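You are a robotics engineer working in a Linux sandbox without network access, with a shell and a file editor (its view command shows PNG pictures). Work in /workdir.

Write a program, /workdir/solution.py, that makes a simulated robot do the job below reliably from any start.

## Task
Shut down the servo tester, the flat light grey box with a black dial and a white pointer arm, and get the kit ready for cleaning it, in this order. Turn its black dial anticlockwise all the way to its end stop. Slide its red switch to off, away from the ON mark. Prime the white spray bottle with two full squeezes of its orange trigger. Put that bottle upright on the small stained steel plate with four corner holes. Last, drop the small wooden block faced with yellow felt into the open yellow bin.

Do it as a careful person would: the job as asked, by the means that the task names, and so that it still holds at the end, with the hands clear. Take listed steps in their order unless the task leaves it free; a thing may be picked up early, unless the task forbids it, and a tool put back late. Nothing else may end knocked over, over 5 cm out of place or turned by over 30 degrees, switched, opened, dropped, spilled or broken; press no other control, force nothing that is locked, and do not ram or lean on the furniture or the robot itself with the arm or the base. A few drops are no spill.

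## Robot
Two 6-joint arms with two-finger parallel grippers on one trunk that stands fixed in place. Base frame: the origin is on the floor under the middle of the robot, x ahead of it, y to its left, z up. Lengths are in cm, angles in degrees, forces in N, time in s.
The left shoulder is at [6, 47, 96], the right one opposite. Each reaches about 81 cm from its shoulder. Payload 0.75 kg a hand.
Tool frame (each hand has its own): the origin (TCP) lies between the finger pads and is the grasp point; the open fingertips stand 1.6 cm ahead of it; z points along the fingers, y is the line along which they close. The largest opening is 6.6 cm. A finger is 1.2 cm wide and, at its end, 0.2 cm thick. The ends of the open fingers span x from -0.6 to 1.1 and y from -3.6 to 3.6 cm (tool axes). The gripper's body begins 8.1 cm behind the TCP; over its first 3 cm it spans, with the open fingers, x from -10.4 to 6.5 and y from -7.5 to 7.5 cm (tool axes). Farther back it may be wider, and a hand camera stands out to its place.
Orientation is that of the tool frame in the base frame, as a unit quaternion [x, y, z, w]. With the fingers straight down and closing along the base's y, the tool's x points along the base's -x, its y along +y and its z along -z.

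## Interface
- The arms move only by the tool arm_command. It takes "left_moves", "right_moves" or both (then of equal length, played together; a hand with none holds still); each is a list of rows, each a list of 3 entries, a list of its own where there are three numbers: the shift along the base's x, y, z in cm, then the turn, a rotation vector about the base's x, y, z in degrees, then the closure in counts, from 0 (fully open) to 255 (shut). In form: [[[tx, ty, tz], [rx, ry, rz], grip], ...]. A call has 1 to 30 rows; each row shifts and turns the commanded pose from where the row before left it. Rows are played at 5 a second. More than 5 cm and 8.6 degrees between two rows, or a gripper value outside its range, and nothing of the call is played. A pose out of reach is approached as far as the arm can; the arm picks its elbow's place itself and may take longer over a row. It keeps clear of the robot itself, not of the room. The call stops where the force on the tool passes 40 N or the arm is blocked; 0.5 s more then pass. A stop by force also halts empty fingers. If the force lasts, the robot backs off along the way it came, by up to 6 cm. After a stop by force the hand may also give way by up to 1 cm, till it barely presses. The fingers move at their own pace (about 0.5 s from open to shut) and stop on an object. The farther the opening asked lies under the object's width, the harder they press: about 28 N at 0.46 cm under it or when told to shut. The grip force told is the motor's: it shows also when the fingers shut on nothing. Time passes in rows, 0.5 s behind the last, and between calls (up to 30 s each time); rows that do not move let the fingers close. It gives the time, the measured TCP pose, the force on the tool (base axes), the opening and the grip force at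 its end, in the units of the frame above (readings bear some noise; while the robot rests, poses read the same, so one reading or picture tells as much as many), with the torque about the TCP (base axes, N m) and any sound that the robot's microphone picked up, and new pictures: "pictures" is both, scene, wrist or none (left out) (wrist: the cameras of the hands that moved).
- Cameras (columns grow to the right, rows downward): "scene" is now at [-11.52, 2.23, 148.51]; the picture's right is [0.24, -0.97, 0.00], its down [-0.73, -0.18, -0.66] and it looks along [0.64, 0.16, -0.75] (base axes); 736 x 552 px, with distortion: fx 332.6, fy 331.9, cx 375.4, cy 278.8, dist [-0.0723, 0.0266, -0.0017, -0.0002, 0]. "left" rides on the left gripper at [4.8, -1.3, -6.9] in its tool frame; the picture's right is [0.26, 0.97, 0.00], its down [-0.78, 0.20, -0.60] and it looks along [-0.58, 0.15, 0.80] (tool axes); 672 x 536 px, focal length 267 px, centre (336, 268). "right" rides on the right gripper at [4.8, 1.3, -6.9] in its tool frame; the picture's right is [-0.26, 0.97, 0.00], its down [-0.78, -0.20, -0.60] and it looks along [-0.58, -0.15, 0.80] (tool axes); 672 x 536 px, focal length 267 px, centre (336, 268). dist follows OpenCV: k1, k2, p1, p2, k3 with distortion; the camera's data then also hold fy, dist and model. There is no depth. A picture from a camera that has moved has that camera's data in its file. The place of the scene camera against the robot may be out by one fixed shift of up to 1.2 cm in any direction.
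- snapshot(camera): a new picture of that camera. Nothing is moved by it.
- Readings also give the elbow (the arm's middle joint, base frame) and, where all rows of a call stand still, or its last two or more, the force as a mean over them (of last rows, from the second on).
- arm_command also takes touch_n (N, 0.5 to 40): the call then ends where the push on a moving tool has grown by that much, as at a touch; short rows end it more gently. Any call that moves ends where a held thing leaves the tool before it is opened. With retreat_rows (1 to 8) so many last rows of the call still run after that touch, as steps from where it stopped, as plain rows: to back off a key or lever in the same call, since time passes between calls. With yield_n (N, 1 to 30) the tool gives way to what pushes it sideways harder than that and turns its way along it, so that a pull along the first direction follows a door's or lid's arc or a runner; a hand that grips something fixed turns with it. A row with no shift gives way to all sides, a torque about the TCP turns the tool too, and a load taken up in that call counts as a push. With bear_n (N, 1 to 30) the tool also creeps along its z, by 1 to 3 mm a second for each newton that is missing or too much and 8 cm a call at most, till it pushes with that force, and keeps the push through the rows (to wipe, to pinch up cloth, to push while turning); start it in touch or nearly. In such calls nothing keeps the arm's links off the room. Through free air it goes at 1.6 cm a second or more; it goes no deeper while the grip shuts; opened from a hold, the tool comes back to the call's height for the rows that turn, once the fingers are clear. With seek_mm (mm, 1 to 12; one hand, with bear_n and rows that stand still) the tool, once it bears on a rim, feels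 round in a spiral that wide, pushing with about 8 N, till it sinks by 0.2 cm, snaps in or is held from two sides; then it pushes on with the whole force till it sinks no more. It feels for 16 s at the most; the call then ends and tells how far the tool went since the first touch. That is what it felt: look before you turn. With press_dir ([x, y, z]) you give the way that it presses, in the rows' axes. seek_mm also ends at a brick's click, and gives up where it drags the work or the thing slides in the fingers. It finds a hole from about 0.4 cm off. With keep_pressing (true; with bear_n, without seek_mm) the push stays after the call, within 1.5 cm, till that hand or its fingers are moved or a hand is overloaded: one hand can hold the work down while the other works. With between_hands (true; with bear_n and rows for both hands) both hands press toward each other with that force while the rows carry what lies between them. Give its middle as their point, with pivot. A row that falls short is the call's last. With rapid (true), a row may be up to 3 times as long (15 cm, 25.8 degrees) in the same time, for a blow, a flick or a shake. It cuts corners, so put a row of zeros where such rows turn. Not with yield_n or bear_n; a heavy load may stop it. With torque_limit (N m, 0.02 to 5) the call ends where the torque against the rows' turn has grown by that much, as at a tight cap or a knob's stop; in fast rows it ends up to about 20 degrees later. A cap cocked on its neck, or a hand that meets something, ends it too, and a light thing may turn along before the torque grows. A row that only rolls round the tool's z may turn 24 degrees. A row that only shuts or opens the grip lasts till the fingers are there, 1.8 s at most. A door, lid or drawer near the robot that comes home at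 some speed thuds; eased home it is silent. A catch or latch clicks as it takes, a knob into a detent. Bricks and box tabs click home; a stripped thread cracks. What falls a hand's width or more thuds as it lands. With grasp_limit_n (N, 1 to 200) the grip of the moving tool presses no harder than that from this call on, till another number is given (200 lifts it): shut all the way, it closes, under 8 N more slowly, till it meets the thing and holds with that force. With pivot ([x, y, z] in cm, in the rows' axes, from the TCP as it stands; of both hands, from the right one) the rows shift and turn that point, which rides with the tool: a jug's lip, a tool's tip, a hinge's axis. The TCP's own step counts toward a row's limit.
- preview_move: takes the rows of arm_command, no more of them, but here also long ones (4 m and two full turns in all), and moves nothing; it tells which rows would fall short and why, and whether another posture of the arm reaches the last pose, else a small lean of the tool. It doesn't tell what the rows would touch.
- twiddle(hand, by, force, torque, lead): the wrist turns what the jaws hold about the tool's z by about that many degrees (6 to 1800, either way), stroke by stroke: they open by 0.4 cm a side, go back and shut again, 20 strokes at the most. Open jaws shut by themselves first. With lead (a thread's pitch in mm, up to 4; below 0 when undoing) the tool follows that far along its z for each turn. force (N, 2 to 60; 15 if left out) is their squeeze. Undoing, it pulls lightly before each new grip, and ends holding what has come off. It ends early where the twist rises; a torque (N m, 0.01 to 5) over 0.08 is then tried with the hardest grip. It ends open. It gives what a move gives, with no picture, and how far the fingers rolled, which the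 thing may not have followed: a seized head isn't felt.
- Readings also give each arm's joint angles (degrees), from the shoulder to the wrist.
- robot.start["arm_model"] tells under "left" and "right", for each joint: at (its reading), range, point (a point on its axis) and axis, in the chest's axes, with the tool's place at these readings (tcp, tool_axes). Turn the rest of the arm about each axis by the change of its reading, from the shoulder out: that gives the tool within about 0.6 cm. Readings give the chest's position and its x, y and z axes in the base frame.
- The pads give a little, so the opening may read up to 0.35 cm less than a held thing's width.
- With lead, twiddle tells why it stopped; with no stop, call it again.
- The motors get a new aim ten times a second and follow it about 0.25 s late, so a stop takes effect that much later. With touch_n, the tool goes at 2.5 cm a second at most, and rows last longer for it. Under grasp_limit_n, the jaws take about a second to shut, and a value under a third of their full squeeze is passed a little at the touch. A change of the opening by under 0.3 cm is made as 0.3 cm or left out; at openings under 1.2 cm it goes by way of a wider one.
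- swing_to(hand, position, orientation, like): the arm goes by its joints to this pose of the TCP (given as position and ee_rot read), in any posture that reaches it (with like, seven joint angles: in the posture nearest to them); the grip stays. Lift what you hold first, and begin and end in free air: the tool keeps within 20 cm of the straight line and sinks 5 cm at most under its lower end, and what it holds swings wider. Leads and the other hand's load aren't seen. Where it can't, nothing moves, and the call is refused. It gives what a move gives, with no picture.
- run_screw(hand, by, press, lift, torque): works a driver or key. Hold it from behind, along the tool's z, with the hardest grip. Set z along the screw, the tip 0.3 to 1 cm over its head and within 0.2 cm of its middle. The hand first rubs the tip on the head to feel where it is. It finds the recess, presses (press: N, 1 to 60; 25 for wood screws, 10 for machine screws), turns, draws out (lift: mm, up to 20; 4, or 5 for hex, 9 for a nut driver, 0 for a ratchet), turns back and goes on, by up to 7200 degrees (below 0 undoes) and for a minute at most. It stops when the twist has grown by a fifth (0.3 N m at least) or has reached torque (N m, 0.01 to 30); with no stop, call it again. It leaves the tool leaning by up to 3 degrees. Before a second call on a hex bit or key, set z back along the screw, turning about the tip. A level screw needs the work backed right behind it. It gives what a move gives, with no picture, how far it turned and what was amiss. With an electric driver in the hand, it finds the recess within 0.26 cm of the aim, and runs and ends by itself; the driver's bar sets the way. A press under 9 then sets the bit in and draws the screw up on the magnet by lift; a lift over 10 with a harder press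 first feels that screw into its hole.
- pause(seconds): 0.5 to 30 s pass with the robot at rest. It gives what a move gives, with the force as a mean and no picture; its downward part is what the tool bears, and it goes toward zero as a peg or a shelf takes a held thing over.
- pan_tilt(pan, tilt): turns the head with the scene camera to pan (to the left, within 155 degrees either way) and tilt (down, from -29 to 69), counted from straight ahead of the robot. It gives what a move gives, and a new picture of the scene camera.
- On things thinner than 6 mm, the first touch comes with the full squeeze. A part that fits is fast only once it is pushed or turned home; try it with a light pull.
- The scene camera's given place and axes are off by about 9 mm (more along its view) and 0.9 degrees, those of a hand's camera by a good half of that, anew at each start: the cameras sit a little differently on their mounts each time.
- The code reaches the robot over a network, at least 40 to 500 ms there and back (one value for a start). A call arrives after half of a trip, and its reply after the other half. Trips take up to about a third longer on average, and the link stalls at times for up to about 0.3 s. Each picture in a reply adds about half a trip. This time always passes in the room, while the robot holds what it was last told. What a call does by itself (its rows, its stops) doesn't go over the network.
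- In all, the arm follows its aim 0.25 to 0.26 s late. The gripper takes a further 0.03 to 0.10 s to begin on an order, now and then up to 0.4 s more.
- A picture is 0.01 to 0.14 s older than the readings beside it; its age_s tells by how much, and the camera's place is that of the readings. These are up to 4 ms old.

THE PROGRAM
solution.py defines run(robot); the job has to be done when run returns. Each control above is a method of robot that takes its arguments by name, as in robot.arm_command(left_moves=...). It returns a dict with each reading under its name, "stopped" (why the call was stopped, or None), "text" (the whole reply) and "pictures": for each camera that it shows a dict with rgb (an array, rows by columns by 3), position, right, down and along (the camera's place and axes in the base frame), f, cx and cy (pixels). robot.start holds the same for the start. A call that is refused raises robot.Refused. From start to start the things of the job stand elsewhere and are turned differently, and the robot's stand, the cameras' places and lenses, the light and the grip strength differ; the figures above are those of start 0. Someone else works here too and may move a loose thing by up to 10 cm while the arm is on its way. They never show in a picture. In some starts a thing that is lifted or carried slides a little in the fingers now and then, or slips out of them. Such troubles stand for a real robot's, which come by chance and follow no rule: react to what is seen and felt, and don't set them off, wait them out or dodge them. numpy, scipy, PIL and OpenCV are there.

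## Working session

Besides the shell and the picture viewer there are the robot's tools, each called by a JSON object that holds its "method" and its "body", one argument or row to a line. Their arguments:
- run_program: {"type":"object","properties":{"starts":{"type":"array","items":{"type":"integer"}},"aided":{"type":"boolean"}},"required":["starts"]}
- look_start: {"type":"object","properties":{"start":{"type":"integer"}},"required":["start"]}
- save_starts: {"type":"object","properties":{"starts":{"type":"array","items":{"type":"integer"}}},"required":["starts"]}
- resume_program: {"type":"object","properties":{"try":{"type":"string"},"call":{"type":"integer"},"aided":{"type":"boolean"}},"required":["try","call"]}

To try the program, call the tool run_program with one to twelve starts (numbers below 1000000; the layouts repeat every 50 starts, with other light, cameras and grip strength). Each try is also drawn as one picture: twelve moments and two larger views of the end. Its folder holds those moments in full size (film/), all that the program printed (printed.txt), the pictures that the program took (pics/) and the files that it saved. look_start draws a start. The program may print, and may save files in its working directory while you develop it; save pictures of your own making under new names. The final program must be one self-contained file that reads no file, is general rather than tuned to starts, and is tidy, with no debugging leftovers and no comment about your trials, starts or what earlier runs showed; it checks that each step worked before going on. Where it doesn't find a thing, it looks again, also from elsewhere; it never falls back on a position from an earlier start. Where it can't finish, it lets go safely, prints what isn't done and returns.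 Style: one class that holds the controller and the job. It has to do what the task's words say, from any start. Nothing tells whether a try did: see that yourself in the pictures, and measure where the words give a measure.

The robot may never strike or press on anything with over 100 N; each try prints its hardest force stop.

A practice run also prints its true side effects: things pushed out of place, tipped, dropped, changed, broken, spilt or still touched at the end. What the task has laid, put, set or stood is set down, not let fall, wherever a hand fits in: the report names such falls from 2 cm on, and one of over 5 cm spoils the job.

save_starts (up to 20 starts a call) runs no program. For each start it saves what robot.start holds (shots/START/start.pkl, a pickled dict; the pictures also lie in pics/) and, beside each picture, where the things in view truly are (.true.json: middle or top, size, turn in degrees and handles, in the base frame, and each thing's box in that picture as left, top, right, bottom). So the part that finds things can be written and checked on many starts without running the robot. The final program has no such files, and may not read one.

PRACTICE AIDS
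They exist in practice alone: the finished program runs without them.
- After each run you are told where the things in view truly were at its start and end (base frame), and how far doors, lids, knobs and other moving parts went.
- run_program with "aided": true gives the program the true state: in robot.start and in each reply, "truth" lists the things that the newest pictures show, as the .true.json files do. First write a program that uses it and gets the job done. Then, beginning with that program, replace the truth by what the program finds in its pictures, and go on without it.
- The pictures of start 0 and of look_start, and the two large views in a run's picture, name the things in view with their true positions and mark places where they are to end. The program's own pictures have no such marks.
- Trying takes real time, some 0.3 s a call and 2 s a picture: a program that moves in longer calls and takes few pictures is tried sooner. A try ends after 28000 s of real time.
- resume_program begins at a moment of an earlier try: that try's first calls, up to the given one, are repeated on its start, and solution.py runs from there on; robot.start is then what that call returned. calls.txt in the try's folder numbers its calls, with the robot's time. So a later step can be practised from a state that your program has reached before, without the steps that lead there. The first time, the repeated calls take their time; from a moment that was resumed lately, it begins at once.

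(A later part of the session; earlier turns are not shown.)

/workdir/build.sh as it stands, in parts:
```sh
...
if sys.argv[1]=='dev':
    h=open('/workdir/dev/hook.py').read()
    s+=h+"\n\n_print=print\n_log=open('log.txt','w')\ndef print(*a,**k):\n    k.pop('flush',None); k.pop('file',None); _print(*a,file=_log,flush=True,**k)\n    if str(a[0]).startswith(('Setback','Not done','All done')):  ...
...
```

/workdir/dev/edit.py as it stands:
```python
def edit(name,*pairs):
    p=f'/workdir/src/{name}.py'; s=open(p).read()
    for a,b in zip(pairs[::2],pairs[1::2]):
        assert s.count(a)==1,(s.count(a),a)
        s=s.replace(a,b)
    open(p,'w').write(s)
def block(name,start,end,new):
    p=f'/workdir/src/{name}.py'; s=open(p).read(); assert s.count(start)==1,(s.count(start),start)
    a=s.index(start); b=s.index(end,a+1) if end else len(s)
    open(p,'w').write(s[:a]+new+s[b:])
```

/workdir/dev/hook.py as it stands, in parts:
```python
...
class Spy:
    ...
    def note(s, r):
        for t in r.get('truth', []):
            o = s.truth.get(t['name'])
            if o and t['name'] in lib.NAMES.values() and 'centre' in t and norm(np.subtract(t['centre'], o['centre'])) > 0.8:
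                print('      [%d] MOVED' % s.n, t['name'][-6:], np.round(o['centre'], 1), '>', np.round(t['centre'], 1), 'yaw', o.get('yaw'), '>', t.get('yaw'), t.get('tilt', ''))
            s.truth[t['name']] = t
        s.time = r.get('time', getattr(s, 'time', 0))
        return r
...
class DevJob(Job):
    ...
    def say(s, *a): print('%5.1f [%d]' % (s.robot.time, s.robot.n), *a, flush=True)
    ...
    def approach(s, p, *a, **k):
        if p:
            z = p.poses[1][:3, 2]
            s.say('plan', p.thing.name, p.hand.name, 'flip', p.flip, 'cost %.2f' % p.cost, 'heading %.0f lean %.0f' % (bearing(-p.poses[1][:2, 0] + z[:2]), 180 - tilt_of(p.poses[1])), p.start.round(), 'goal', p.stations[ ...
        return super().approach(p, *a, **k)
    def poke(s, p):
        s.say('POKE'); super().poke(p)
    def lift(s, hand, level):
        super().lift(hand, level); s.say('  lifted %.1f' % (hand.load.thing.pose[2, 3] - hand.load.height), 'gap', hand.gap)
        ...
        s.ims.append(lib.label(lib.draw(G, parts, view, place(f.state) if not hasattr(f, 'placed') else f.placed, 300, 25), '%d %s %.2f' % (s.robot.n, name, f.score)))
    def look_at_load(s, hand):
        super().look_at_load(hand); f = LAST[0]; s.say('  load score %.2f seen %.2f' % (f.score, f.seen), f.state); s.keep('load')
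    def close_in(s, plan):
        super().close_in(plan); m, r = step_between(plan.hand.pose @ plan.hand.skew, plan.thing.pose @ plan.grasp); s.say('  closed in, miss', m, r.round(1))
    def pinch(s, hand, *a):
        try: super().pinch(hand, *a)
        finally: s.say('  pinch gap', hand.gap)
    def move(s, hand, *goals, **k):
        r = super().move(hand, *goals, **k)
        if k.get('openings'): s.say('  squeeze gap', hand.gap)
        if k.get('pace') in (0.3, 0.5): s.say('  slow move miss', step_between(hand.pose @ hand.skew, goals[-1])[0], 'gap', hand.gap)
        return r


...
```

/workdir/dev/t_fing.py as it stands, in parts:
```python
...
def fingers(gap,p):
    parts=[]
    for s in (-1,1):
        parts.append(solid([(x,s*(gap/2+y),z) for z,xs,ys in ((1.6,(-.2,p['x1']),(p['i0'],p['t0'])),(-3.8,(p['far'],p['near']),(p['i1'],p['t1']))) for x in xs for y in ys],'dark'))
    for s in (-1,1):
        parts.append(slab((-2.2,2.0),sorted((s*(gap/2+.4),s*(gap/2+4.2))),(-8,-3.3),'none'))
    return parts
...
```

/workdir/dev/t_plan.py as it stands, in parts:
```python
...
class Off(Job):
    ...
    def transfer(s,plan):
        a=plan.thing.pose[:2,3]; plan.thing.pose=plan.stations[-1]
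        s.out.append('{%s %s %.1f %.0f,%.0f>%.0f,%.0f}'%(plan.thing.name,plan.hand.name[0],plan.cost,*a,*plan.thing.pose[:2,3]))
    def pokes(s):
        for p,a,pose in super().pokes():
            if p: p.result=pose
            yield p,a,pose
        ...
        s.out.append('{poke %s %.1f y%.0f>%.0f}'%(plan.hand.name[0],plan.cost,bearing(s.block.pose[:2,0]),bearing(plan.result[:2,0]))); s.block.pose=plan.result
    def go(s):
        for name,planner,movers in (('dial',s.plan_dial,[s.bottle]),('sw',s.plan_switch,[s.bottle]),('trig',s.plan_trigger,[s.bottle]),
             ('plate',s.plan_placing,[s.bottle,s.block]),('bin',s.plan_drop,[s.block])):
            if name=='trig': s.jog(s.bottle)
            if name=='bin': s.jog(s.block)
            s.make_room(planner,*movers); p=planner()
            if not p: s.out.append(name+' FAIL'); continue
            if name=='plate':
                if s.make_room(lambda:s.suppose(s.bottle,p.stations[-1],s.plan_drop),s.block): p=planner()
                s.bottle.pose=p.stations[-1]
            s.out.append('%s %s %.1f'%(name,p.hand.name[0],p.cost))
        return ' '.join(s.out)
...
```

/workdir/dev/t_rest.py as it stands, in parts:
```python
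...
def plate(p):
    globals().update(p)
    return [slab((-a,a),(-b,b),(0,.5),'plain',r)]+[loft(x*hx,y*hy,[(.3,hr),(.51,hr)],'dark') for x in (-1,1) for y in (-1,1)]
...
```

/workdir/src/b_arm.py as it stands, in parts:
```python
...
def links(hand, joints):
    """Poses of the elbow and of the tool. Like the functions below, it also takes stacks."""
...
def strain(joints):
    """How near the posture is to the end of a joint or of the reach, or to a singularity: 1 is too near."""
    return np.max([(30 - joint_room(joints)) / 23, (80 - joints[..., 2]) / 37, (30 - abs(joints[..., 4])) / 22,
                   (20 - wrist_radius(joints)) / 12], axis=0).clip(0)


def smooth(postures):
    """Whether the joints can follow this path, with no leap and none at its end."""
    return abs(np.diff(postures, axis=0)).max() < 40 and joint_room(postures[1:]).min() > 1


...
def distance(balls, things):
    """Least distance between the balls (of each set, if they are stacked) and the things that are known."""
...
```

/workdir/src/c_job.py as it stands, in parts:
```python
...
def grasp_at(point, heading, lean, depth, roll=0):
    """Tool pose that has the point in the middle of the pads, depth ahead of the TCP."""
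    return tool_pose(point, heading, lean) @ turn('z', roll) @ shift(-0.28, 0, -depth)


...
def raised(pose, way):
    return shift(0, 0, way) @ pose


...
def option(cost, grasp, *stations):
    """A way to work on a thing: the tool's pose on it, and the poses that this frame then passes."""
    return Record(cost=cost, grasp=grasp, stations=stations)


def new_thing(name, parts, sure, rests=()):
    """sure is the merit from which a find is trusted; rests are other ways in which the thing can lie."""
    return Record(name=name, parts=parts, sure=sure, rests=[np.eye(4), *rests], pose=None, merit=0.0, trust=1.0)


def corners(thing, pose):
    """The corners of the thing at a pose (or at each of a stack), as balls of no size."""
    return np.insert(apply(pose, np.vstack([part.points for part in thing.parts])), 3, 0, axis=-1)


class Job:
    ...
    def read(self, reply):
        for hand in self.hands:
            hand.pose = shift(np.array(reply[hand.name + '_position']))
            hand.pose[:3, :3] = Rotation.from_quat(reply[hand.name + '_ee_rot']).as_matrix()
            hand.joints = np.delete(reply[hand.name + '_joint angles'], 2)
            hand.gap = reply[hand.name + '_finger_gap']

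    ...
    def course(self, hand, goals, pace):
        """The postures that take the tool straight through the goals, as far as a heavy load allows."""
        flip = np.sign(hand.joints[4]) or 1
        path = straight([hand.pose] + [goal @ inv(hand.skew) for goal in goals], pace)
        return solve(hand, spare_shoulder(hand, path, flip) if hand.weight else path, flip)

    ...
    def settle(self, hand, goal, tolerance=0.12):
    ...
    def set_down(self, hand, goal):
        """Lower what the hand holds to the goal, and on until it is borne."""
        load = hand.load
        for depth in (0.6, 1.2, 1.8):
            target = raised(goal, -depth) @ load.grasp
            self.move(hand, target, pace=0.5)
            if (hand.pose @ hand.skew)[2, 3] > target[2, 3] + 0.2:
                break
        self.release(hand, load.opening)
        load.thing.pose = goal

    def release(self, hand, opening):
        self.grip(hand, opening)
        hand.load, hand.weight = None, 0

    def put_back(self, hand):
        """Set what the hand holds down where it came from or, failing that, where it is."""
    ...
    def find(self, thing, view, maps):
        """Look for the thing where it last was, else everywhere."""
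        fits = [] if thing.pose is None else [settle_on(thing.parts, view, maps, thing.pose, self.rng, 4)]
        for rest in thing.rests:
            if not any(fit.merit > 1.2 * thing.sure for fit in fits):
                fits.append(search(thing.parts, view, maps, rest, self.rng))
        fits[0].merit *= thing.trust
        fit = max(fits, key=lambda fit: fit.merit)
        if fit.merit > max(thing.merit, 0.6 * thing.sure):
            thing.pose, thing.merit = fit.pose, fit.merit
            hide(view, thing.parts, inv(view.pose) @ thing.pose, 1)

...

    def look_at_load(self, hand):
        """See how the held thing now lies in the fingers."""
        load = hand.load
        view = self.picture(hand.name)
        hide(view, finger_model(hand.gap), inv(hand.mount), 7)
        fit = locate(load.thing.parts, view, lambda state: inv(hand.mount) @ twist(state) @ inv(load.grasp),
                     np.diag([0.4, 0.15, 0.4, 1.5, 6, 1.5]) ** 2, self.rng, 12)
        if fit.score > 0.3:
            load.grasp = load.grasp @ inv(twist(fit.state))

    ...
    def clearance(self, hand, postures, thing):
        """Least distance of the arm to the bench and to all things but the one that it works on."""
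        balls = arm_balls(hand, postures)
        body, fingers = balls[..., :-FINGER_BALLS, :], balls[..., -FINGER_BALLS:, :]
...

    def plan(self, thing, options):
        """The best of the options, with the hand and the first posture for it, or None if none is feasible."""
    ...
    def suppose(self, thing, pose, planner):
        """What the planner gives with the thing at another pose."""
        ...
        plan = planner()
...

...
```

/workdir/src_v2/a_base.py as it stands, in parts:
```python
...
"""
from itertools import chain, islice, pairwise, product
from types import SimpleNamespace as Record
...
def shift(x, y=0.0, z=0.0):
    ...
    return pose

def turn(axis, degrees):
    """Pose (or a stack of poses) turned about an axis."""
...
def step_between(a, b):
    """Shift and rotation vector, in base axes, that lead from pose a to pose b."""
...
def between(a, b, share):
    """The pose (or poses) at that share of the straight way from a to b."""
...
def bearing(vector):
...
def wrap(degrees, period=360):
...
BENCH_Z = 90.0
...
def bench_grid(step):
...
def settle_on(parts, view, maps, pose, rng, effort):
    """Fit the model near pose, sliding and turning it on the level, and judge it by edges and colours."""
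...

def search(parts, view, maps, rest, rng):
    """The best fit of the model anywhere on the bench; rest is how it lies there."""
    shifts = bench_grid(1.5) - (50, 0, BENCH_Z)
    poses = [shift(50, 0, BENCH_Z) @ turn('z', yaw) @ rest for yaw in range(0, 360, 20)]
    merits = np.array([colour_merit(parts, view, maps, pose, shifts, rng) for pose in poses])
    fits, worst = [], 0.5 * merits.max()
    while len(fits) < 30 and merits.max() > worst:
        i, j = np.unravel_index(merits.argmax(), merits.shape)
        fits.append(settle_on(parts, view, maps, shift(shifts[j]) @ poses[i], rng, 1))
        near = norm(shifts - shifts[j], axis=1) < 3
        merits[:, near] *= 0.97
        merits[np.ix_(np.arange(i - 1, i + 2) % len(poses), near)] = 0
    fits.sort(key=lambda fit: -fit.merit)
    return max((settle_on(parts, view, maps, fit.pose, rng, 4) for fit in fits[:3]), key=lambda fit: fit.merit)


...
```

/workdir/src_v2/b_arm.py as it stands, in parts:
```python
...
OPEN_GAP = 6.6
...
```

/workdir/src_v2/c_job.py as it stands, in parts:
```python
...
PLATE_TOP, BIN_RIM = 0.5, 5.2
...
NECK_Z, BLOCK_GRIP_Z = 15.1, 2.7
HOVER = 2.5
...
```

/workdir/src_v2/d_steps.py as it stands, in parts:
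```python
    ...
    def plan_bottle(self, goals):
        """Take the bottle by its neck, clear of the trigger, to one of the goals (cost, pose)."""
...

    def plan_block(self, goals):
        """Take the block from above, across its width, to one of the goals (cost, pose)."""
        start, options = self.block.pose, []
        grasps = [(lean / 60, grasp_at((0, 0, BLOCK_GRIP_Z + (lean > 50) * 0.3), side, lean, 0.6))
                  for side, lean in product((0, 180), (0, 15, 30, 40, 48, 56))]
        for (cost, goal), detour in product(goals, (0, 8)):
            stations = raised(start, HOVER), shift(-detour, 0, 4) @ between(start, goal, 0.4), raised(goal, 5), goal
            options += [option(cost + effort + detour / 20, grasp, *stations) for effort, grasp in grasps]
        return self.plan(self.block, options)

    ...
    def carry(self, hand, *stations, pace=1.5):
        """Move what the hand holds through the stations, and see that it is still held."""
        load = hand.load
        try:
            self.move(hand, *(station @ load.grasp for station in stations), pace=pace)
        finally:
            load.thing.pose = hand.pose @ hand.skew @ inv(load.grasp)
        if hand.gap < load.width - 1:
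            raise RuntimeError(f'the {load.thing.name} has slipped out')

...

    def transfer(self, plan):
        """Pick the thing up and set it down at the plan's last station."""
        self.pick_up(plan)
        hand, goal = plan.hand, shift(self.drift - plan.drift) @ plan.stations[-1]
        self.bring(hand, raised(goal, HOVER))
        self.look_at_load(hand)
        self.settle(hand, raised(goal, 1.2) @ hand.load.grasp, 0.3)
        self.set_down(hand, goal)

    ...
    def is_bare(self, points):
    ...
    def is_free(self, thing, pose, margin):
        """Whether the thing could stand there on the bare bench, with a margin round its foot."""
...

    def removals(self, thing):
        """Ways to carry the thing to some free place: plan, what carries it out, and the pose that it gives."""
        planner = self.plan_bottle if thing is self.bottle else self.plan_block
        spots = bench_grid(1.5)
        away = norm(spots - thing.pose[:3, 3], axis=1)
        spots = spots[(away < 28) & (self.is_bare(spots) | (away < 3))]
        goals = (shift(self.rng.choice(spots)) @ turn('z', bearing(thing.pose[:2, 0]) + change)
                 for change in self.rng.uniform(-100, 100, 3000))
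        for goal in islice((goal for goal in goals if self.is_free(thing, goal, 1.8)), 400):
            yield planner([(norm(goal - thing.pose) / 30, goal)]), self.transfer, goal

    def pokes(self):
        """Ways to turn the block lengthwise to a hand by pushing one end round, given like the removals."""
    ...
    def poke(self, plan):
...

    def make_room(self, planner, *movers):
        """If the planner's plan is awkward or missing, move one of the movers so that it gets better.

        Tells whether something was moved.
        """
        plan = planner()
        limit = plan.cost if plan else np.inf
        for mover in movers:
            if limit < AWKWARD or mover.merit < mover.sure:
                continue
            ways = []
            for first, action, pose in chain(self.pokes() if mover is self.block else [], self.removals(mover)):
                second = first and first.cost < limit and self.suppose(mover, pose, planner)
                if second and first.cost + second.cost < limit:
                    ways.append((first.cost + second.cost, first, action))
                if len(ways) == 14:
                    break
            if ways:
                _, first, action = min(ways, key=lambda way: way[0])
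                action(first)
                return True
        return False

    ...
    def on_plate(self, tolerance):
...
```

```bash
cd /workdir && python - <<'E'
import sys; sys.path.insert(0,'dev')
from edit import *
block('d_steps','    def plan_block(self','    def transfer(self','''    def plan_block(self, goals, askew=(0,)):
        """Take the block from above, across its width, to one of the goals (cost, pose)."""
        start, options = self.block.pose, []
        grasps = [(lean / 60 + (angle / 15) ** 2,
                   grasp_at((0, 0, BLOCK_GRIP_Z + (lean > 50) * 0.3), side + angle, lean, 0.6))
                  for side, angle, lean in product((0, 180), askew, (0, 15, 30, 40, 48, 56))]
        for (cost, goal), detour in product(goals, (0, 8)):
            stations = raised(start, HOVER), shift(-detour, 0, 4) @ between(start, goal, 0.4), raised(goal, 5), goal
            options += [option(cost + effort + detour / 20, grasp, *stations) for effort, grasp in grasps]
        return self.plan(self.block, options)

    def pick_up(self, plan):
        """Grasp the bottle or the block."""
        bottle = plan and plan.thing is self.bottle
        opening = 4.8 if bottle and abs(plan.grasp[0, 1]) > 0.6 else OPEN_GAP
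        least, most = (1.7, 3.3) if bottle else (3.4, 5.9)
        self.approach(plan, opening)
        hand, thing = plan.hand, plan.thing
        self.close_in(plan)
        self.pinch(hand, 200, least, most)
        hand.weight = BOTTLE_WEIGHT * bottle
        hand.load = Record(thing=thing, grasp=inv(thing.pose) @ hand.pose @ hand.skew, planned=plan.grasp,
                           origin=thing.pose, height=thing.pose[2, 3], opening=opening, least=least)

    def carry(self, hand, *stations, pace=1.5):
        """Move what the hand holds through the stations, and see that it is still held."""
        load = hand.load
        try:
            self.move(hand, *(station @ load.grasp for station in stations), pace=pace)
        finally:
            load.thing.pose = hand.pose @ hand.skew @ inv(load.grasp)
        if hand.gap < load.least:
            raise RuntimeError(f'the {load.thing.name} has slipped out')

    def lift(self, hand, level):
        """Raise what the hand holds till it truly is that high above where it stood."""
        load = hand.load
        goal = raised(load.thing.pose, load.height + level - load.thing.pose[2, 3])
        for _ in range(3):
            if load.thing.pose[2, 3] < goal[2, 3] - 0.4:
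                self.carry(hand, goal, pace=0.8)

    def bring(self, hand, goal):
        """Carry to the goal. The joints' friction can pass for a stop, so it is tried once more, higher and slower."""
        try:
            self.lift(hand, HOVER)
            self.carry(hand, *self.route(hand, goal))
        except RuntimeError:
            if hand.gap < hand.load.least:
                raise
            self.lift(hand, HOVER + 1.3)
            self.carry(hand, *self.route(hand, raised(goal, 1)), goal, pace=0.7)

    def route(self, hand, goal):
        """Stations that take what the hand holds to the goal, as low as the things on the way allow."""
        load = hand.load
        thing, start, routes = load.thing, load.thing.pose, []
        others = [other for other in self.things if other not in (thing, self.plate)]
        way = goal[:3, 3] - start[:3, 3]
        side = np.cross(way, (0, 0, 1)) / max(norm(way[:2]), 1e-3)
        for level, aside in product(BENCH_Z + np.array([0, 5.5, 8]), (0, -4, 4, -8, 8, -13, 13)):
            stations = [raised(pose, max(0, level - pose[2, 3]))
                        for pose in (start, shift(aside * side) @ between(start, goal, 0.5), goal)] + [goal]
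            postures = self.course(hand, [station @ load.grasp for station in stations], 3)
            path = links(hand, postures)[1] @ hand.skew @ inv(load.grasp)
            miss = norm(step_between(path[-1], goal)[0])
            if smooth(postures) and miss < 3:
                room = min(distance(corners(thing, path), others).min(), self.clearance(hand, postures, thing))
                cost = (level - BENCH_Z) / 3 + abs(aside) / 10 + max(0, 3 - room) ** 2 + strain(postures).max() ** 6
                routes.append((cost + miss ** 2, stations))
        if not routes:
            raise RuntimeError('no way to carry it there')
        return min(routes, key=lambda route: route[0])[1]

''')
edit('d_steps','''        self.settle(hand, raised(goal, 1.2) @ hand.load.grasp, 0.3)
''','''        for level in (1.8, 1.2):
            self.carry(hand, raised(goal, level), pace=0.8)
''')
block('d_steps','    def removals(self','    def make_room(self','''    def removals(self, thing):
        """Plans for carrying the thing to free places."""
        spots = bench_grid(1.5)
        away = norm(spots - thing.pose[:3, 3], axis=1)
        spots = spots[(away < 28) & (self.is_bare(spots) | (away < 3))]
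        goals = (shift(self.rng.choice(spots)) @ turn('z', bearing(thing.pose[:2, 0]) + change)
                 for change in self.rng.uniform(-100, 100, 3000))
        for goal in islice((goal for goal in goals if self.is_free(thing, goal, 1.8)), 400):
            goal = [(norm(goal - thing.pose) / 30, goal)]
            yield self.plan_bottle(goal) if thing is self.bottle else self.plan_block(goal, (0, -12, 12, -22, 22))

''')
edit('d_steps','''            for first, action, pose in chain(self.pokes() if mover is self.block else [], self.removals(mover)):
                second = first and first.cost < limit and self.suppose(mover, pose, planner)
                if second and first.cost + second.cost < limit:
                    ways.append((first.cost + second.cost, first, action))
''','''            for first in self.removals(mover):
                second = first and first.cost < limit and self.suppose(mover, first.stations[-1], planner)
                if second and first.cost + second.cost < limit:
                    ways.append((first.cost + second.cost, first))
''','''                _, first, action = min(ways, key=lambda way: way[0])
                action(first)
''','''                self.transfer(min(ways, key=lambda way: way[0])[1])
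''')
edit('c_job','''        self.release(hand, load.opening)
        load.thing.pose = goal

''','''        self.release(hand, load.opening)
        load.thing.pose = goal
        if load.thing is self.bottle:
            # The bottle rights itself and may lean on a finger, so the fingers centre on it, below the trigger.
            self.look_at_load(hand, load, (0.6, 0.6, 0.6, 3, 4, 3))
            hand.way_out = [raised(hand.pose @ hand.skew @ inv(load.grasp), -0.8) @ load.planned]

''','if hand.gap < load.width - 1:','if hand.gap < load.least:',
'''    def look_at_load(self, hand):
        """See how the held thing now lies in the fingers."""
        load = hand.load
''','''    def look_at_load(self, hand, load, loose=(0.4, 0.15, 0.4, 1.5, 6, 1.5)):
        """See how the thing now lies between the fingers."""
''','np.diag([0.4, 0.15, 0.4, 1.5, 6, 1.5]) ** 2, self.rng, 12)','np.diag(loose) ** 2, self.rng, 12)')
s=open('src/d_steps.py').read().replace('self.look_at_load(hand)','self.look_at_load(hand, hand.load)'); open('src/d_steps.py','w').write(s)
block('c_job','def new_thing(','def corners(','''def new_thing(name, parts, sure):
    """sure is the merit from which a find is trusted."""
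    return Record(name=name, parts=parts, sure=sure, pose=None, merit=0.0, trust=1.0)


''')
block('c_job','        fits = [] if thing.pose is None','        fits[0].merit *=','''        fits = []
        if thing.pose is not None:
            raise_by = PLATE_TOP * (thing is self.bottle and self.plate.pose is not None and self.on_plate(4))
            standing = shift(*thing.pose[:2, 3], BENCH_Z + raise_by) @ turn('z', bearing(thing.pose[:2, 0]))
            fits.append(settle_on(thing.parts, view, maps, standing, self.rng, 4))
        if not fits or fits[0].merit < 1.2 * thing.sure:
            fits.append(search(thing.parts, view, maps, self.rng))
''')
edit('a_base','def search(parts, view, maps, rest, rng):','def search(parts, view, maps, rng):',' anywhere on the bench; rest is how it lies there."""',' anywhere on the bench."""',"turn('z', yaw) @ rest for","turn('z', yaw) for",'import chain, islice','import islice')
s=open('dev/hook.py').read()
s=s.replace('''    def poke(s, p):
        s.say('POKE'); super().poke(p)
''','').replace('''    def look_at_load(s, hand):
        super().look_at_load(hand);''','''    def look_at_load(s, hand, *a):
        super().look_at_load(hand, *a);''')
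s=s.replace("        if k.get('pace') in (0.3, 0.5)","        if hand.load and k.get('pace') != 0.5: s.say('  carried, miss', *step_between(goals[-1], hand.pose @ hand.skew), 'q', hand.joints[1:3], 'F', s.robot.force[hand.name])\n        if k.get('pace') in (0.3, 0.5)")
s=s.replace("        s.time = r.get","        if 'left_force' in r: s.force = {h: r[h + '_force'] for h in ('left', 'right')}\n        s.time = r.get")
open('dev/hook.py','w').write(s)
s=open('dev/t_plan.py').read()
a=s.index('    def pokes(s)'); b=s.index('    def go(s)')
s=s[:a]+s[b:]
s=s.replace("s.out.append('{%s %s %.1f %.0f,%.0f>%.0f,%.0f}'%(plan.thing.name,plan.hand.name[0],plan.cost,*a,*plan.thing.pose[:2,3]))","s.out.append('{%s %s %.1f h%.0f %.0f,%.0f>%.0f,%.0f}'%(plan.thing.name,plan.hand.name[0],plan.cost,wrap(bearing(plan.grasp[:2,1])-90,180),*a,*plan.thing.pose[:2,3]))")
open('dev/t_plan.py','w').write(s)
E
./build.sh dev; nproc; export OMP_NUM_THREADS=1 OPENBLAS_NUM_THREADS=1; (python dev/t_plan.py 0 $(seq 0 14) > /tmp/p0 & python dev/t_plan.py 0 $(seq 15 29) > /tmp/p1; wait); cat /tmp/p0 /tmp/p1
```

```text
1486 lines
2
0 dial r 0.3 sw r 0.3 trig l 0.1 plate l 1.0 bin l 0.5 1s
1 dial r 1.1 sw r 1.7 trig r 0.4 plate r 0.7 bin l 0.4 1s
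2 dial r 0.8 sw r 0.9 trig r 0.2 {block l 2.0 h12 46,1>46,8} plate r 0.5 bin l 0.7 30s
3 dial r 0.0 sw r 0.2 trig l 0.1 plate r 0.5 bin l 1.0 1s
4 dial r 0.0 sw r 0.0 trig r 0.3 plate r 0.6 bin l 1.0 1s
5 dial r 2.7 {bottle r 0.7 h75 62,-14>64,-10} sw r 0.8 trig r 0.2 {bottle r 1.5 h75 64,-10>57,-8} plate l 4.0 {block r 6.7 h-22 57,1>56,-0} bin l 4.2 64s
6 dial r 0.5 sw r 0.4 trig r 0.1 plate r 1.1 bin l 0.9 1s
7 dial r 0.0 sw r 0.0 trig r 0.2 plate r 0.7 bin l 0.6 1s
8 dial r 0.0 sw r 0.0 trig r 0.1 plate r 0.3 bin l 1.1 1s
9 dial r 0.8 sw r 0.5 trig r 0.5 plate l 1.6 bin l 1.7 1s
10 dial r 0.8 sw r 0.6 trig l 0.1 plate l 0.8 bin l 1.6 1s
11 dial r 0.1 sw r 0.1 trig r 0.3 plate r 0.8 bin l 2.9 3s
12 dial r 0.7 sw r 1.3 trig r 0.1 plate r 0.3 bin l 1.4 1s
13 dial r 1.8 sw r 1.6 trig l 0.2 plate l 2.2 bin l 2.2 2s
14 dial r 0.0 sw r 0.0 trig r 0.1 plate r 0.7 bin l 1.4 1s
15 dial r 2.0 sw r 4.5 trig r 0.1 plate r 1.3 bin l 1.4 1s
16 dial r 1.8 sw r 1.3 trig r 0.4 {bottle r 0.5 h30 56,-13>52,-5} plate l 0.9 {block r 5.3 h-22 48,1>51,1} bin l 2.0 47s
17 dial r 0.8 sw r 0.5 trig l 0.1 plate l 0.7 bin l 0.7 1s
18 dial r 0.7 sw r 0.6 trig r 0.2 plate r 2.1 bin l 1.8 2s
19 dial r 0.6 sw r 0.5 trig l 0.1 plate l 0.6 bin l 0.2 1s
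20 dial r 0.2 sw r 0.7 trig r 0.1 plate r 0.9 bin l 1.6 2s
21 dial r 0.1 sw r 0.1 trig r 0.4 plate r 0.5 bin l 0.5 1s
22 dial r 0.8 sw r 0.5 {bottle r 2.6 h10 61,-1>51,-6} trig r 0.1 plate l 2.2 bin l 2.1 2s
23 dial r 0.9 sw r 0.7 trig r 0.2 {bottle r 1.9 h-90 65,-12>56,4} plate l 2.2 bin l 1.9 9s
24 dial r 0.9 sw r 0.7 trig r 0.4 {bottle r 4.2 h-90 69,-11>56,-10} {block l 3.7 h12 55,0>57,14} plate l 4.3 bin l 1.1 20s
25 dial r 0.8 sw r 0.5 trig l 0.1 plate l 0.9 bin l 1.1 1s
26 dial r 0.5 sw r 0.6 trig l 0.5 plate l 1.3 bin l 1.1 1s
27 dial r 0.0 sw r 0.0 trig r 0.3 plate r 1.1 bin l 1.0 1s
28 dial r 0.3 sw r 0.3 trig r 0.4 plate r 3.6 bin l 2.0 1s
29 dial r 2.0 sw r 1.6 trig r 0.4 plate r 4.3 bin l 1.8 1s
```

```bash
cd /workdir && export OMP_NUM_THREADS=1 OPENBLAS_NUM_THREADS=1; (timeout 570 python dev/t_plan.py 1 > /tmp/p0 & timeout 570 python dev/t_plan.py 2 > /tmp/p1; wait); wc -l /tmp/p0 /tmp/p1; cat /tmp/p0 /tmp/p1 | grep -E "FAIL|(plate|bin|trig) . ([4-9]|[0-9][0-9])\."
```

```text
  30 /tmp/p0
  30 /tmp/p1
  60 total
15 dial r 2.0 sw r 4.5 trig r 0.1 plate r 1.2 {block r 1.2 h0 48,-8>44,-4} bin l 4.5 43s
24 dial r 0.9 sw r 0.7 trig FAIL plate FAIL bin l 2.1 29s
25 dial r 0.8 sw r 0.5 trig l 0.7 plate l 1.1 bin l 4.2 1s
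5 dial r 2.7 {bottle r 0.9 h-90 62,-14>68,-12} sw r 0.7 trig r 0.8 {bottle r 4.0 h-90 72,-18>56,-10} plate l 7.5 {block r 5.9 h22 57,1>56,2} bin l 3.6 53s
10 dial r 0.8 sw r 0.6 trig l 0.2 plate l 0.7 bin l 4.2 1s
23 dial r 0.9 sw r 0.7 trig r 6.8 plate FAIL bin l 2.1 24s
24 dial r 0.9 sw r 0.7 trig r 0.4 {bottle r 1.6 h-90 70,-14>57,-11} {block l 3.6 h12 55,0>57,16} plate l 8.0 bin l 3.5 23s
29 dial r 2.0 sw r 1.6 trig r 0.2 plate r 4.4 bin l 2.2 1s
```

{"method": "run_program", "body": {
  "starts": [9,5,22,24,16],
  "aided": true
}}

```text
start 9: the program ran to its end; ended at 297 s after 190 calls; force stops 0; side effects: none; picture: runs/029_start9/film.png
truly, at the start (base frame, cm): servo dial middle [57.4, -26.1, 94.3], turned to 80.0 degrees (shut 0.0, open 120.0); servo tester switch middle [55.6, -22.6, 93.8], slid to 1.0 (shut 0.0, open 1.0); flux remover bottle middle [56.2, -6.4, 101.2], turned 173.0 degrees; steel plate middle [59.5, 14.4, 90.2], turned -90.0 degrees; felt block middle [50.7, 20.6, 91.8], turned 96.0 degrees; parts bin middle [55.5, 35.4, 92.6], turned 24.0 degrees; sanding block middle [54.0, 56.0, 91.5], turned -85.0 degrees; vice screw bar middle [38.6, 77.0, 94.6], turned to 0.0 degrees (shut 0.0, open 200.0); vice jaw middle [46.1, 77.0, 97.0], slid to 0.0 (shut 0.0, open 8.0); wire brush middle [51.5, -82.0, 92.0], turned -88.0 degrees
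truly, at the end (base frame, cm): servo dial middle [57.1, -25.8, 94.3], turned to 0.0 degrees (shut 0.0, open 120.0); servo tester switch middle [53.9, -22.6, 93.8], slid to -0.0 (shut 0.0, open 1.0); flux remover bottle trigger middle [61.6, 18.4, 108.5], turned to -0.0 degrees (shut 0.0, open 20.0); flux remover bottle middle [59.7, 15.9, 101.7], turned -128.0 degrees; steel plate middle [59.5, 14.4, 90.2], turned -90.0 degrees; felt block middle [55.4, 35.9, 92.2], turned -158.0 degrees; parts bin middle [55.4, 35.7, 92.6], turned 24.0 degrees; vice screw bar middle [38.6, 77.0, 94.6], turned to 0.0 degrees (shut 0.0, open 200.0); vice jaw middle [46.1, 77.0, 97.0], slid to 0.0 (shut 0.0, open 8.0); sanding block middle [54.0, 56.0, 91.5], turned -85.0 degrees; servo horn middle [58.6, -33.3, 95.8], turned to -60.0 degrees (shut -70.0, open 70.0); sweep key middle [54.5, -29.2, 93.4], slid to -0.0 (shut 0.0, open 0.2)
truly, parts that move: servo dial turns from 0 (shut) to 120 (open) degrees: 80 at the start, -0 to 80 on the way, 0 at the end; servo tester switch slides from 0 (shut) to 10 (open) mm: 10 at the start, -0 to 10 on the way, -0 at the end; vice screw bar turns from 0 (shut) to 200 (open) degrees: 0 at the start, 0 to 0 on the way, 0 at the end; vice jaw slides from 0 (shut) to 80 (open) mm: 0 at the start, 0 to 0 on the way, 0 at the end; servo horn turns from -70 (shut) to 70 (open) degrees: 20 at the start, -60 to 20 on the way, -60 at the end; sweep key slides from 0 (shut) to 2 (open) mm: -0 at the start, -0 to -0 on the way, -0 at the end; test key slides from 0 (shut) to 2 (open) mm: -0 at the start, -0 to -0 on the way, -0 at the end; flux remover bottle trigger turns from 0 (shut) to 20 (open) degrees: -0 at the start, -0 to 20 on the way, -0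 at the end
Setback (put the bottle on the plate): the block is not where it was
All done.

start 5: the program ran to its end; ended at 377 s after 310 calls; force stops 0; side effects: none; picture: runs/029_start5/film.png
truly, at the start (base frame, cm): servo dial middle [62.4, -26.1, 94.3], turned to 80.0 degrees (shut 0.0, open 120.0); servo tester switch middle [60.6, -22.6, 93.8], slid to 1.0 (shut 0.0, open 1.0); flux remover bottle trigger middle [62.6, -17.5, 108.0], turned to -0.0 degrees (shut 0.0, open 20.0); flux remover bottle middle [62.2, -14.4, 101.2], turned 97.0 degrees; steel plate middle [67.0, 12.0, 90.2], turned -90.0 degrees; felt block middle [56.6, 1.4, 91.8], turned 55.0 degrees; parts bin middle [64.1, 32.5, 92.6], turned -56.0 degrees; sanding block middle [59.0, 56.0, 91.5], turned -85.0 degrees; vice screw bar middle [43.6, 77.0, 94.6], turned to 0.0 degrees (shut 0.0, open 200.0); vice jaw middle [51.1, 77.0, 97.0], slid to 0.0 (shut 0.0, open 8.0); wire brush middle [56.5, -82.0, 92.0], turned -88.0 degrees
truly, at the end (base frame, cm): servo dial middle [62.1, -26.0, 94.3], turned to 0.0 degrees (shut 0.0, open 120.0); servo tester switch middle [59.2, -22.5, 93.8], slid to -0.0 (shut 0.0, open 1.0); flux remover bottle trigger middle [69.1, 8.7, 108.5], turned to -0.0 degrees (shut 0.0, open 20.0); flux remover bottle middle [67.9, 11.6, 101.7], turned 113.0 degrees; steel plate middle [67.0, 12.0, 90.2], turned -90.0 degrees; felt block middle [64.7, 32.5, 92.2], turned 121.0 degrees; parts bin middle [64.2, 32.6, 92.6], turned -56.0 degrees; vice screw bar middle [43.6, 77.0, 94.6], turned to 0.0 degrees (shut 0.0, open 200.0); vice jaw middle [51.1, 77.0, 97.0], slid to 0.0 (shut 0.0, open 8.0); sanding block middle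 [59.0, 56.0, 91.5], turned -85.0 degrees
truly, parts that move: servo dial turns from 0 (shut) to 120 (open) degrees: 80 at the start, -0 to 80 on the way, 0 at the end; servo tester switch slides from 0 (shut) to 10 (open) mm: 10 at the start, -0 to 10 on the way, -0 at the end; flux remover bottle trigger turns from 0 (shut) to 20 (open) degrees: -0 at the start, -0 to 20 on the way, -0 at the end; vice screw bar turns from 0 (shut) to 200 (open) degrees: 0 at the start, 0 to 0 on the way, 0 at the end; vice jaw slides from 0 (shut) to 80 (open) mm: 0 at the start, 0 to 0 on the way, 0 at the end; servo horn turns from -70 (shut) to 70 (open) degrees: 20 at the start, -60 to 20 on the way, -60 at the end; sweep key slides from 0 (shut) to 2 (open) mm: -0 at the start, -0 to -0 on the way, -0 at the end; test key slides from 0 (shut) to 2 (open) mm: -0 at the start, -0 to -0 on the way, -0 at the end
Setback (put the bottle on the plate): no way to carry it there
Setback (put the bottle on the plate): it found no way there; nothing moved
Setback (drop the block into the bin): the hand does not get to its place
All done.

start 22: the program ran to its end; ended at 379 s after 310 calls; force stops 0; side effects: none; picture: runs/029_start22/film.png
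truly, at the start (base frame, cm): servo dial middle [57.4, -26.1, 94.3], turned to 80.0 degrees (shut 0.0, open 120.0); servo tester switch middle [55.6, -22.6, 93.8], slid to 1.0 (shut 0.0, open 1.0); flux remover bottle trigger middle [56.7, -0.9, 108.0], turned to -0.0 degrees (shut 0.0, open 20.0); flux remover bottle middle [59.8, -0.8, 101.2], turned 1.0 degrees; steel plate middle [62.0, 12.0, 90.2], turned -90.0 degrees; felt block middle [49.4, 12.1, 91.8], turned 91.0 degrees; parts bin middle [54.1, 35.2, 92.6], turned 46.0 degrees; wire brush middle [51.5, -82.0, 92.0], turned -88.0 degrees
truly, at the end (base frame, cm): servo dial middle [57.4, -28.7, 94.3], turned to 0.0 degrees (shut 0.0, open 120.0); servo tester switch middle [53.0, -28.7, 93.8], slid to -0.0 (shut 0.0, open 1.0); flux remover bottle trigger middle [61.2, 8.4, 108.5], turned to -0.0 degrees (shut 0.0, open 20.0); flux remover bottle middle [61.8, 11.4, 101.7], turned 78.0 degrees; steel plate middle [62.0, 12.0, 90.2], turned -90.0 degrees; felt block middle [54.5, 36.4, 92.2], turned -130.0 degrees; parts bin middle [53.9, 35.3, 92.6], turned 46.0 degrees; vice screw bar middle [38.6, 77.0, 94.6], turned to 0.0 degrees (shut 0.0, open 200.0); vice jaw middle [46.1, 77.0, 97.0], slid to 0.0 (shut 0.0, open 8.0); sanding block middle [54.0, 56.0, 91.5], turned -85.0 degrees; sweep key middle [58.0, -32.9, 93.4], slid to -0.0 (shut 0.0, open 0.2)
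truly, parts that move: servo dial turns from 0 (shut) to 120 (open) degrees: 80 at the start, -0 to 80.6 on the way, 0 at the end; servo tester switch slides from 0 (shut) to 10 (open) mm: 10 at the start, -0 to 10 on the way, -0 at the end; flux remover bottle trigger turns from 0 (shut) to 20 (open) degrees: -0 at the start, -0 to 20 on the way, -0 at the end; servo horn turns from -70 (shut) to 70 (open) degrees: 20 at the start, -60 to 20.4 on the way, -59.9 at the end; sweep key slides from 0 (shut) to 2 (open) mm: -0 at the start, -0 to -0 on the way, -0 at the end; vice screw bar turns from 0 (shut) to 200 (open) degrees: 0 at the start, 0 to 0 on the way, 0 at the end; vice jaw slides from 0 (shut) to 80 (open) mm: 0 at the start, 0 to 0 on the way, 0 at the end; test key slides from 0 (shut) to 2 (open) mm: -0 at the start, -0 to -0 on the way, -0 at the end
Setback (turn the dial to its stop): the tester is not where it was
Setback (turn the dial to its stop): the tester is not where it was
Setback (prime the bottle): no way to carry it there
Setback (drop the block into the bin): the block is not where it was
All done.

start 24: the program ran to its end; ended at 775 s after 381 calls; force stops 0; side effects: none; picture: runs/029_start24/film.png
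truly, at the start (base frame, cm): servo dial middle [62.4, -31.1, 94.3], turned to 80.0 degrees (shut 0.0, open 120.0); servo tester switch middle [60.6, -27.6, 93.8], slid to 1.0 (shut 0.0, open 1.0); flux remover bottle trigger middle [70.0, -14.7, 108.0], turned to -0.0 degrees (shut 0.0, open 20.0); flux remover bottle middle [69.4, -11.7, 101.2], turned 102.0 degrees; steel plate middle [65.4, 4.3, 90.2], turned -90.0 degrees; felt block middle [55.3, 0.3, 91.8], turned 89.0 degrees; parts bin middle [58.8, 30.2, 92.6], turned 146.0 degrees; vice screw bar middle [43.6, 72.0, 94.6], turned to 0.0 degrees (shut 0.0, open 200.0); vice jaw middle [51.1, 72.0, 97.0], slid to 0.0 (shut 0.0, open 8.0); sanding block middle [59.0, 51.0, 91.5], turned -85.0 degrees
truly, at the end (base frame, cm): servo dial middle [61.7, -31.3, 94.3], turned to 0.0 degrees (shut 0.0, open 120.0); servo tester switch middle [58.8, -28.0, 93.8], slid to -0.0 (shut 0.0, open 1.0); flux remover bottle trigger middle [70.7, 4.7, 108.5], turned to -0.0 degrees (shut 0.0, open 20.0); flux remover bottle middle [68.2, 6.4, 101.7], turned 146.0 degrees; steel plate middle [65.4, 4.3, 90.2], turned -90.0 degrees; felt block middle [59.1, 15.4, 91.8], turned 168.0 degrees; parts bin middle [58.8, 30.2, 92.6], turned 146.0 degrees; vice screw bar middle [43.6, 72.0, 94.6], turned to 0.0 degrees (shut 0.0, open 200.0); vice jaw middle [51.1, 72.0, 97.0], slid to 0.0 (shut 0.0, open 8.0); sanding block middle [59.0, 51.0, 91.5], turned -85.0 degrees; sweep key middle [59.0, -34.6, 93.4], slid to -0.0 (shut 0.0, open 0.2); servo horn middle [62.9, -38.9, 95.8], turned to -60.0 degrees (shut -70.0, open 70.0)
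truly, parts that move: servo dial turns from 0 (shut) to 120 (open) degrees: 80 at the start, -0 to 80 on the way, 0 at the end; servo tester switch slides from 0 (shut) to 10 (open) mm: 10 at the start, -0 to 10 on the way, -0 at the end; flux remover bottle trigger turns from 0 (shut) to 20 (open) degrees: -0 at the start, -0 to 20 on the way, -0 at the end; vice screw bar turns from 0 (shut) to 200 (open) degrees: 0 at the start, 0 to 0 on the way, 0 at the end; vice jaw slides from 0 (shut) to 80 (open) mm: 0 at the start, 0 to 0 on the way, 0 at the end; servo horn turns from -70 (shut) to 70 (open) degrees: 20 at the start, -60 to 20 on the way, -60 at the end; sweep key slides from 0 (shut) to 2 (open) mm: -0 at the start, -0 to -0 on the way, -0 at the end; test key slides from 0 (shut) to 2 (open) mm: -0 at the start, -0 to -0 on the way, -0 at the end
Setback (turn the dial to its stop): the tester is 4 cm from where it seemed to be
Setback (drop the block into the bin): the block is not where it was
Setback (drop the block into the bin): the block is not where it was
Setback (drop the block into the bin): the block is not where it was
Setback (drop the block into the bin): the block is not where it was
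Setback (drop the block into the bin): the block is not where it was
Setback (drop the block into the bin): the block is not where it was
Setback (drop the block into the bin): the block is not where it was
Setback (drop the block into the bin): the block is not where it was
Setback (drop the block into the bin): the bottle is not where it was
Setback (drop the block into the bin): the block is not where it was
Not done: drop the block into the bin; see that the bottle still stands on the plate

start 16: the program ran to its end; ended at 477 s after 249 calls; force stops 0; side effects: none; picture: runs/029_start16/film.png
truly, at the start (base frame, cm): servo dial middle [57.4, -26.1, 94.3], turned to 80.0 degrees (shut 0.0, open 120.0); servo tester switch middle [55.6, -22.6, 93.8], slid to 1.0 (shut 0.0, open 1.0); flux remover bottle trigger middle [59.7, -14.5, 108.0], turned to -0.0 degrees (shut 0.0, open 20.0); flux remover bottle middle [56.8, -13.5, 101.2], turned 160.0 degrees; steel plate middle [63.2, 6.8, 90.2], turned 4.0 degrees; felt block middle [48.4, 0.9, 91.8], turned -135.0 degrees; parts bin middle [59.6, 39.7, 92.6], turned -133.0 degrees; sanding block middle [54.0, 56.0, 91.5], turned -85.0 degrees; vice screw bar middle [38.6, 77.0, 94.6], turned to 0.0 degrees (shut 0.0, open 200.0); vice jaw middle [46.1, 77.0, 97.0], slid to 0.0 (shut 0.0, open 8.0); sweep key middle [54.5, -29.2, 93.4], slid to -0.0 (shut 0.0, open 0.2); servo tester middle [58.0, -30.0, 92.7], turned -90.0 degrees; servo horn middle [58.6, -34.8, 95.8], turned to 20.1 degrees (shut -70.0, open 70.0)
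truly, at the end (base frame, cm): servo dial middle [56.6, -26.4, 94.3], turned to 0.0 degrees (shut 0.0, open 120.0); servo tester switch middle [54.3, -22.5, 93.8], slid to -0.0 (shut 0.0, open 1.0); flux remover bottle trigger middle [55.7, -8.4, 108.0], turned to -0.0 degrees (shut 0.0, open 20.0); flux remover bottle middle [52.6, -8.3, 101.2], turned 178.0 degrees; steel plate middle [63.2, 6.8, 90.2], turned 4.0 degrees; felt block middle [48.4, 0.9, 91.8], turned -135.0 degrees; parts bin middle [59.6, 39.7, 92.6], turned -133.0 degrees; vice screw bar middle [38.6, 77.0, 94.6], turned to 0.0 degrees (shut 0.0, open 200.0); vice jaw middle [46.1, 77.0, 97.0], slid to 0.0 (shut 0.0, open 8.0); sanding block middle [54.0, 56.0, 91.5], turned -85.0 degrees; servo horn middle [56.2, -34.0, 95.8], turned to -60.0 degrees (shut -70.0, open 70.0); sweep key middle [53.2, -29.0, 93.4], slid to -0.0 (shut 0.0, open 0.2); servo tester middle [56.5, -30.3, 92.7], turned -99.0 degrees
truly, parts that move: servo dial turns from 0 (shut) to 120 (open) degrees: 80 at the start, -0 to 80 on the way, 0 at the end; servo tester switch slides from 0 (shut) to 10 (open) mm: 10 at the start, -0 to 10 on the way, -0 at the end; flux remover bottle trigger turns from 0 (shut) to 20 (open) degrees: -0 at the start, -0 to 20 on the way, -0 at the end; vice screw bar turns from 0 (shut) to 200 (open) degrees: 0 at the start, 0 to 0 on the way, 0 at the end; vice jaw slides from 0 (shut) to 80 (open) mm: 0 at the start, 0 to 0 on the way, 0 at the end; sweep key slides from 0 (shut) to 2 (open) mm: -0 at the start, -0 to -0 on the way, -0 at the end; servo horn turns from -70 (shut) to 70 (open) degrees: 20.1 at the start, -60 to 20.1 on the way, -60 at the end; test key slides from 0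 (shut) to 2 (open) mm: -0 at the start, -0 to -0 on the way, -0 at the end
Setback (put the bottle on the plate): the block is not where it was
Setback (put the bottle on the plate): it found no way there; nothing moved
Setback (put the bottle on the plate): the block is 4 cm from where it seemed to be
Setback (put the bottle on the plate): the bottle is not where it was
Setback (put the bottle on the plate): the bottle is not where it was
Setback (put the bottle on the plate): the bottle is not where it was
Setback (put the bottle on the plate): it found no way there; nothing moved
Setback (put the bottle on the plate): the bottle is not where it was
Setback (put the bottle on the plate): the bottle is 7 cm from where it seemed to be
Setback (put the bottle on the plate): the bottle is not where it was
Setback (put the bottle on the plate): the bottle is not where it was
Not done: put the bottle on the plate; drop the block into the bin; see that the bottle still stands on the plate
```

```bash
cd /workdir && grep -E "survey|plan |Setback|look|ROOM|==" runs/029_start16/log.txt | sed -n '/put the bottle/,$p' | sed -e 's/err//g; s/score //; s/ mount / m/; s/  */ /g; s/\[ /[/g' | cut -c1-190 | head -48
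```

```text
161.3 [110] == put the bottle on the plate
161.3 [111] survey 0.5s bottle 0.37 (-0.6 0.3 0.0 y-3 t0) block 0.72 (-0.7 0.6 0.0 y0 t0) bin 0.69 (-1.4 1.2 0.0 y0 t0) tester 0.39 (0.2 -0.3 0.0 y1 t0) plate 0.45 (-0.0 1.0 0.0 y0 t0)
161.3 [111] plan bottle right flip 1 cost 0.57 heading 53 lean 75 [16. -1. 115. 98. 36. -111.] goal [51. -8.]
170.8 [116] look bottle 0.53 seen 0.99 (-0.1 0.4 -0.1 y-1 t0) d [0.38 0.24 -0.06 2.33] skew [0.8 -1.9 -2.2] m0.92
174.5 [119] look bottle 0.44 seen 0.88 (-0.2 0.4 -0.1 y-0 t0) d [-0.08 -0.04 -0.06 0.38] skew [0.6 -1.6 -2.3] m0.92
176.4 [121] look bottle 0.42 seen 0.80 (-0.3 0.4 -0.1 y-0 t0) d [-0.02 -0.03 -0.03 -0.02] skew [0.5 -1.4 -2.2] m0.92
193.4 [133] ROOM True 4s
204.3 [140] == put the bottle on the plate
204.3 [141] survey 0.4s bottle 0.34 (-0.2 0.4 0.0 y1 t0) block 0.81 (-0.4 0.7 0.0 y0 t0) bin 0.68 (-1.0 1.3 0.0 y0 t0) tester 0.49 (0.5 -0.2 0.0 y1 t0) plate 0.44 (0.3 1.1 0.0 y0 t0)
204.3 [141] plan block left flip 1 cost 10.72 heading -113 lean 56 [22. 48. 43. 56. 91. -91.] goal [50. 13.]
217.6 [145] look block 0.24 seen 1.00 (-0.4 0.7 0.0 y0 t0) d [2.23 2.79 0.08 -1.49] skew [0. 0. 0.] m0.90
Setback (put the bottle on the plate): the block is not where it was
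221.8 [147] == put the bottle on the plate
221.8 [148] survey 1.6s bottle 0.31 (-0.1 0.4 0.0 y1 t0) block 0.55 (-0.4 0.7 0.0 y0 t0) bin 0.68 (-1.0 1.3 0.0 y0 t0) tester 0.32 (0.5 -0.2 0.0 y1 t0) plate 0.47 (0.3 1.1 0.0 y0 t0)
221.8 [148] plan block left flip -1 cost 10.91 heading -113 lean 56 [22. 48. 43. -124. -91. 89.] goal [51. 13.]
Setback (put the bottle on the plate): it found no way there; nothing moved
236.0 [153] == put the bottle on the plate
236.0 [154] survey 0.5s bottle 0.41 (0.0 0.4 0.0 y1 t0) block 0.79 (-0.4 0.7 0.0 y1 t0) bin 0.63 (-1.1 1.3 0.0 y0 t0) tester 0.39 (0.5 -0.2 0.0 y1 t0) plate 0.52 (0.3 1.1 0.0 y0 t0)
236.0 [154] plan block left flip 1 cost 10.72 heading -112 lean 56 [22. 48. 43. 56. 90. -91.] goal [51. 16.]
246.4 [158] look block 0.25 seen 1.00 (0.0 -3.0 0.1 y-2 t0) d [2.29 2.82 0.07 -2.05] skew [0.8 3.1 -0.9] m0.90
Setback (put the bottle on the plate): the block is 4 cm from where it seemed to be
250.6 [160] == put the bottle on the plate
250.6 [161] survey 0.6s bottle 0.37 (0.4 -3.1 0.0 y1 t0) block 0.76 (0.0 -3.0 0.0 y1 t0) bin 0.65 (-0.7 -2.2 0.0 y0 t0) tester 0.45 (0.9 -3.7 0.0 y1 t0) plate 0.47 (0.7 -2.5 0.0 y0 t0)
250.6 [161] ROOM False 12s
250.6 [161] plan bottle left flip 1 cost 2.40 heading -46 lean 88 [56. 22. 99. -160. 30. 162.] goal [64. 4.]
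272.5 [167] look bottle 0.20 seen 0.98 (0.4 -3.1 0.0 y1 t0) d [-2.02 1.42 0.02 2.43] skew [0. 0. 0.] m0.90
Setback (put the bottle on the plate): the bottle is not where it was
280.5 [171] == put the bottle on the plate
280.5 [172] survey 0.5s bottle 0.24 (0.4 -3.1 0.0 y1 t0) block 0.79 (0.0 -2.9 0.0 y1 t0) bin 0.67 (-0.7 -2.2 0.0 y0 t0) tester 0.41 (0.9 -3.7 0.0 y1 t0) plate 0.44 (0.7 -2.5 0.0 y0 t0)
280.5 [172] ROOM False 13s
280.5 [172] plan bottle left flip 1 cost 2.40 heading -46 lean 88 [56. 22. 99. -159. 30. 162.] goal [64. 4.]
303.2 [178] look bottle 0.19 seen 0.99 (0.4 -3.1 0.0 y1 t0) d [-1.55 1.2 0.04 2.08] skew [0. 0. 0.] m0.90
Setback (put the bottle on the plate): the bottle is not where it was
311.4 [182] == put the bottle on the plate
311.4 [183] survey 0.5s bottle 0.25 (0.5 -3.1 0.0 y1 t0) block 0.78 (0.0 -2.8 0.0 y1 t0) bin 0.67 (-0.7 -2.2 0.0 y0 t0) tester 0.36 (0.9 -3.7 0.0 y1 t0) plate 0.41 (0.7 -2.4 0.0 y0 t0)
311.4 [183] ROOM False 12s
311.4 [183] plan bottle left flip 1 cost 2.41 heading -46 lean 88 [56. 22. 99. -159. 30. 162.] goal [64. 4.]
333.3 [189] look bottle 0.17 seen 0.99 (0.5 -3.1 0.0 y1 t0) d [1.01 -1.43 -0.01 -2.16] skew [0. 0. 0.] m0.90
Setback (put the bottle on the plate): the bottle is not where it was
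341.4 [193] == put the bottle on the plate
341.4 [194] survey 2.0s bottle 0.25 (-0.1 -3.0 0.0 y1 t0) block 0.77 (0.0 -2.9 0.0 y0 t0) bin 0.65 (-0.7 -2.2 0.0 y0 t0) tester 0.45 (0.9 -3.7 0.0 y1 t0) plate 0.38 (0.7 -2.5 0.0 y0 t0)
341.4 [194] ROOM False 11s
341.4 [194] plan bottle left flip 1 cost 2.27 heading -46 lean 88 [56. 21. 100. -160. 30. 163.] goal [64. 4.]
Setback (put the bottle on the plate): it found no way there; nothing moved
364.2 [200] == put the bottle on the plate
364.2 [201] survey 0.6s bottle 0.39 (0.0 -3.0 0.0 y1 t0) block 0.77 (0.0 -2.8 0.0 y1 t0) bin 0.66 (-0.7 -2.2 0.0 y1 t0) tester 0.43 (0.9 -3.7 0.0 y1 t0) plate 0.42 (0.7 -2.5 0.0 y0 t0)
364.2 [201] ROOM False 12s
364.2 [201] plan bottle left flip 1 cost 2.28 heading -46 lean 88 [56. 21. 99. -160. 30. 163.] goal [64. 4.]
```

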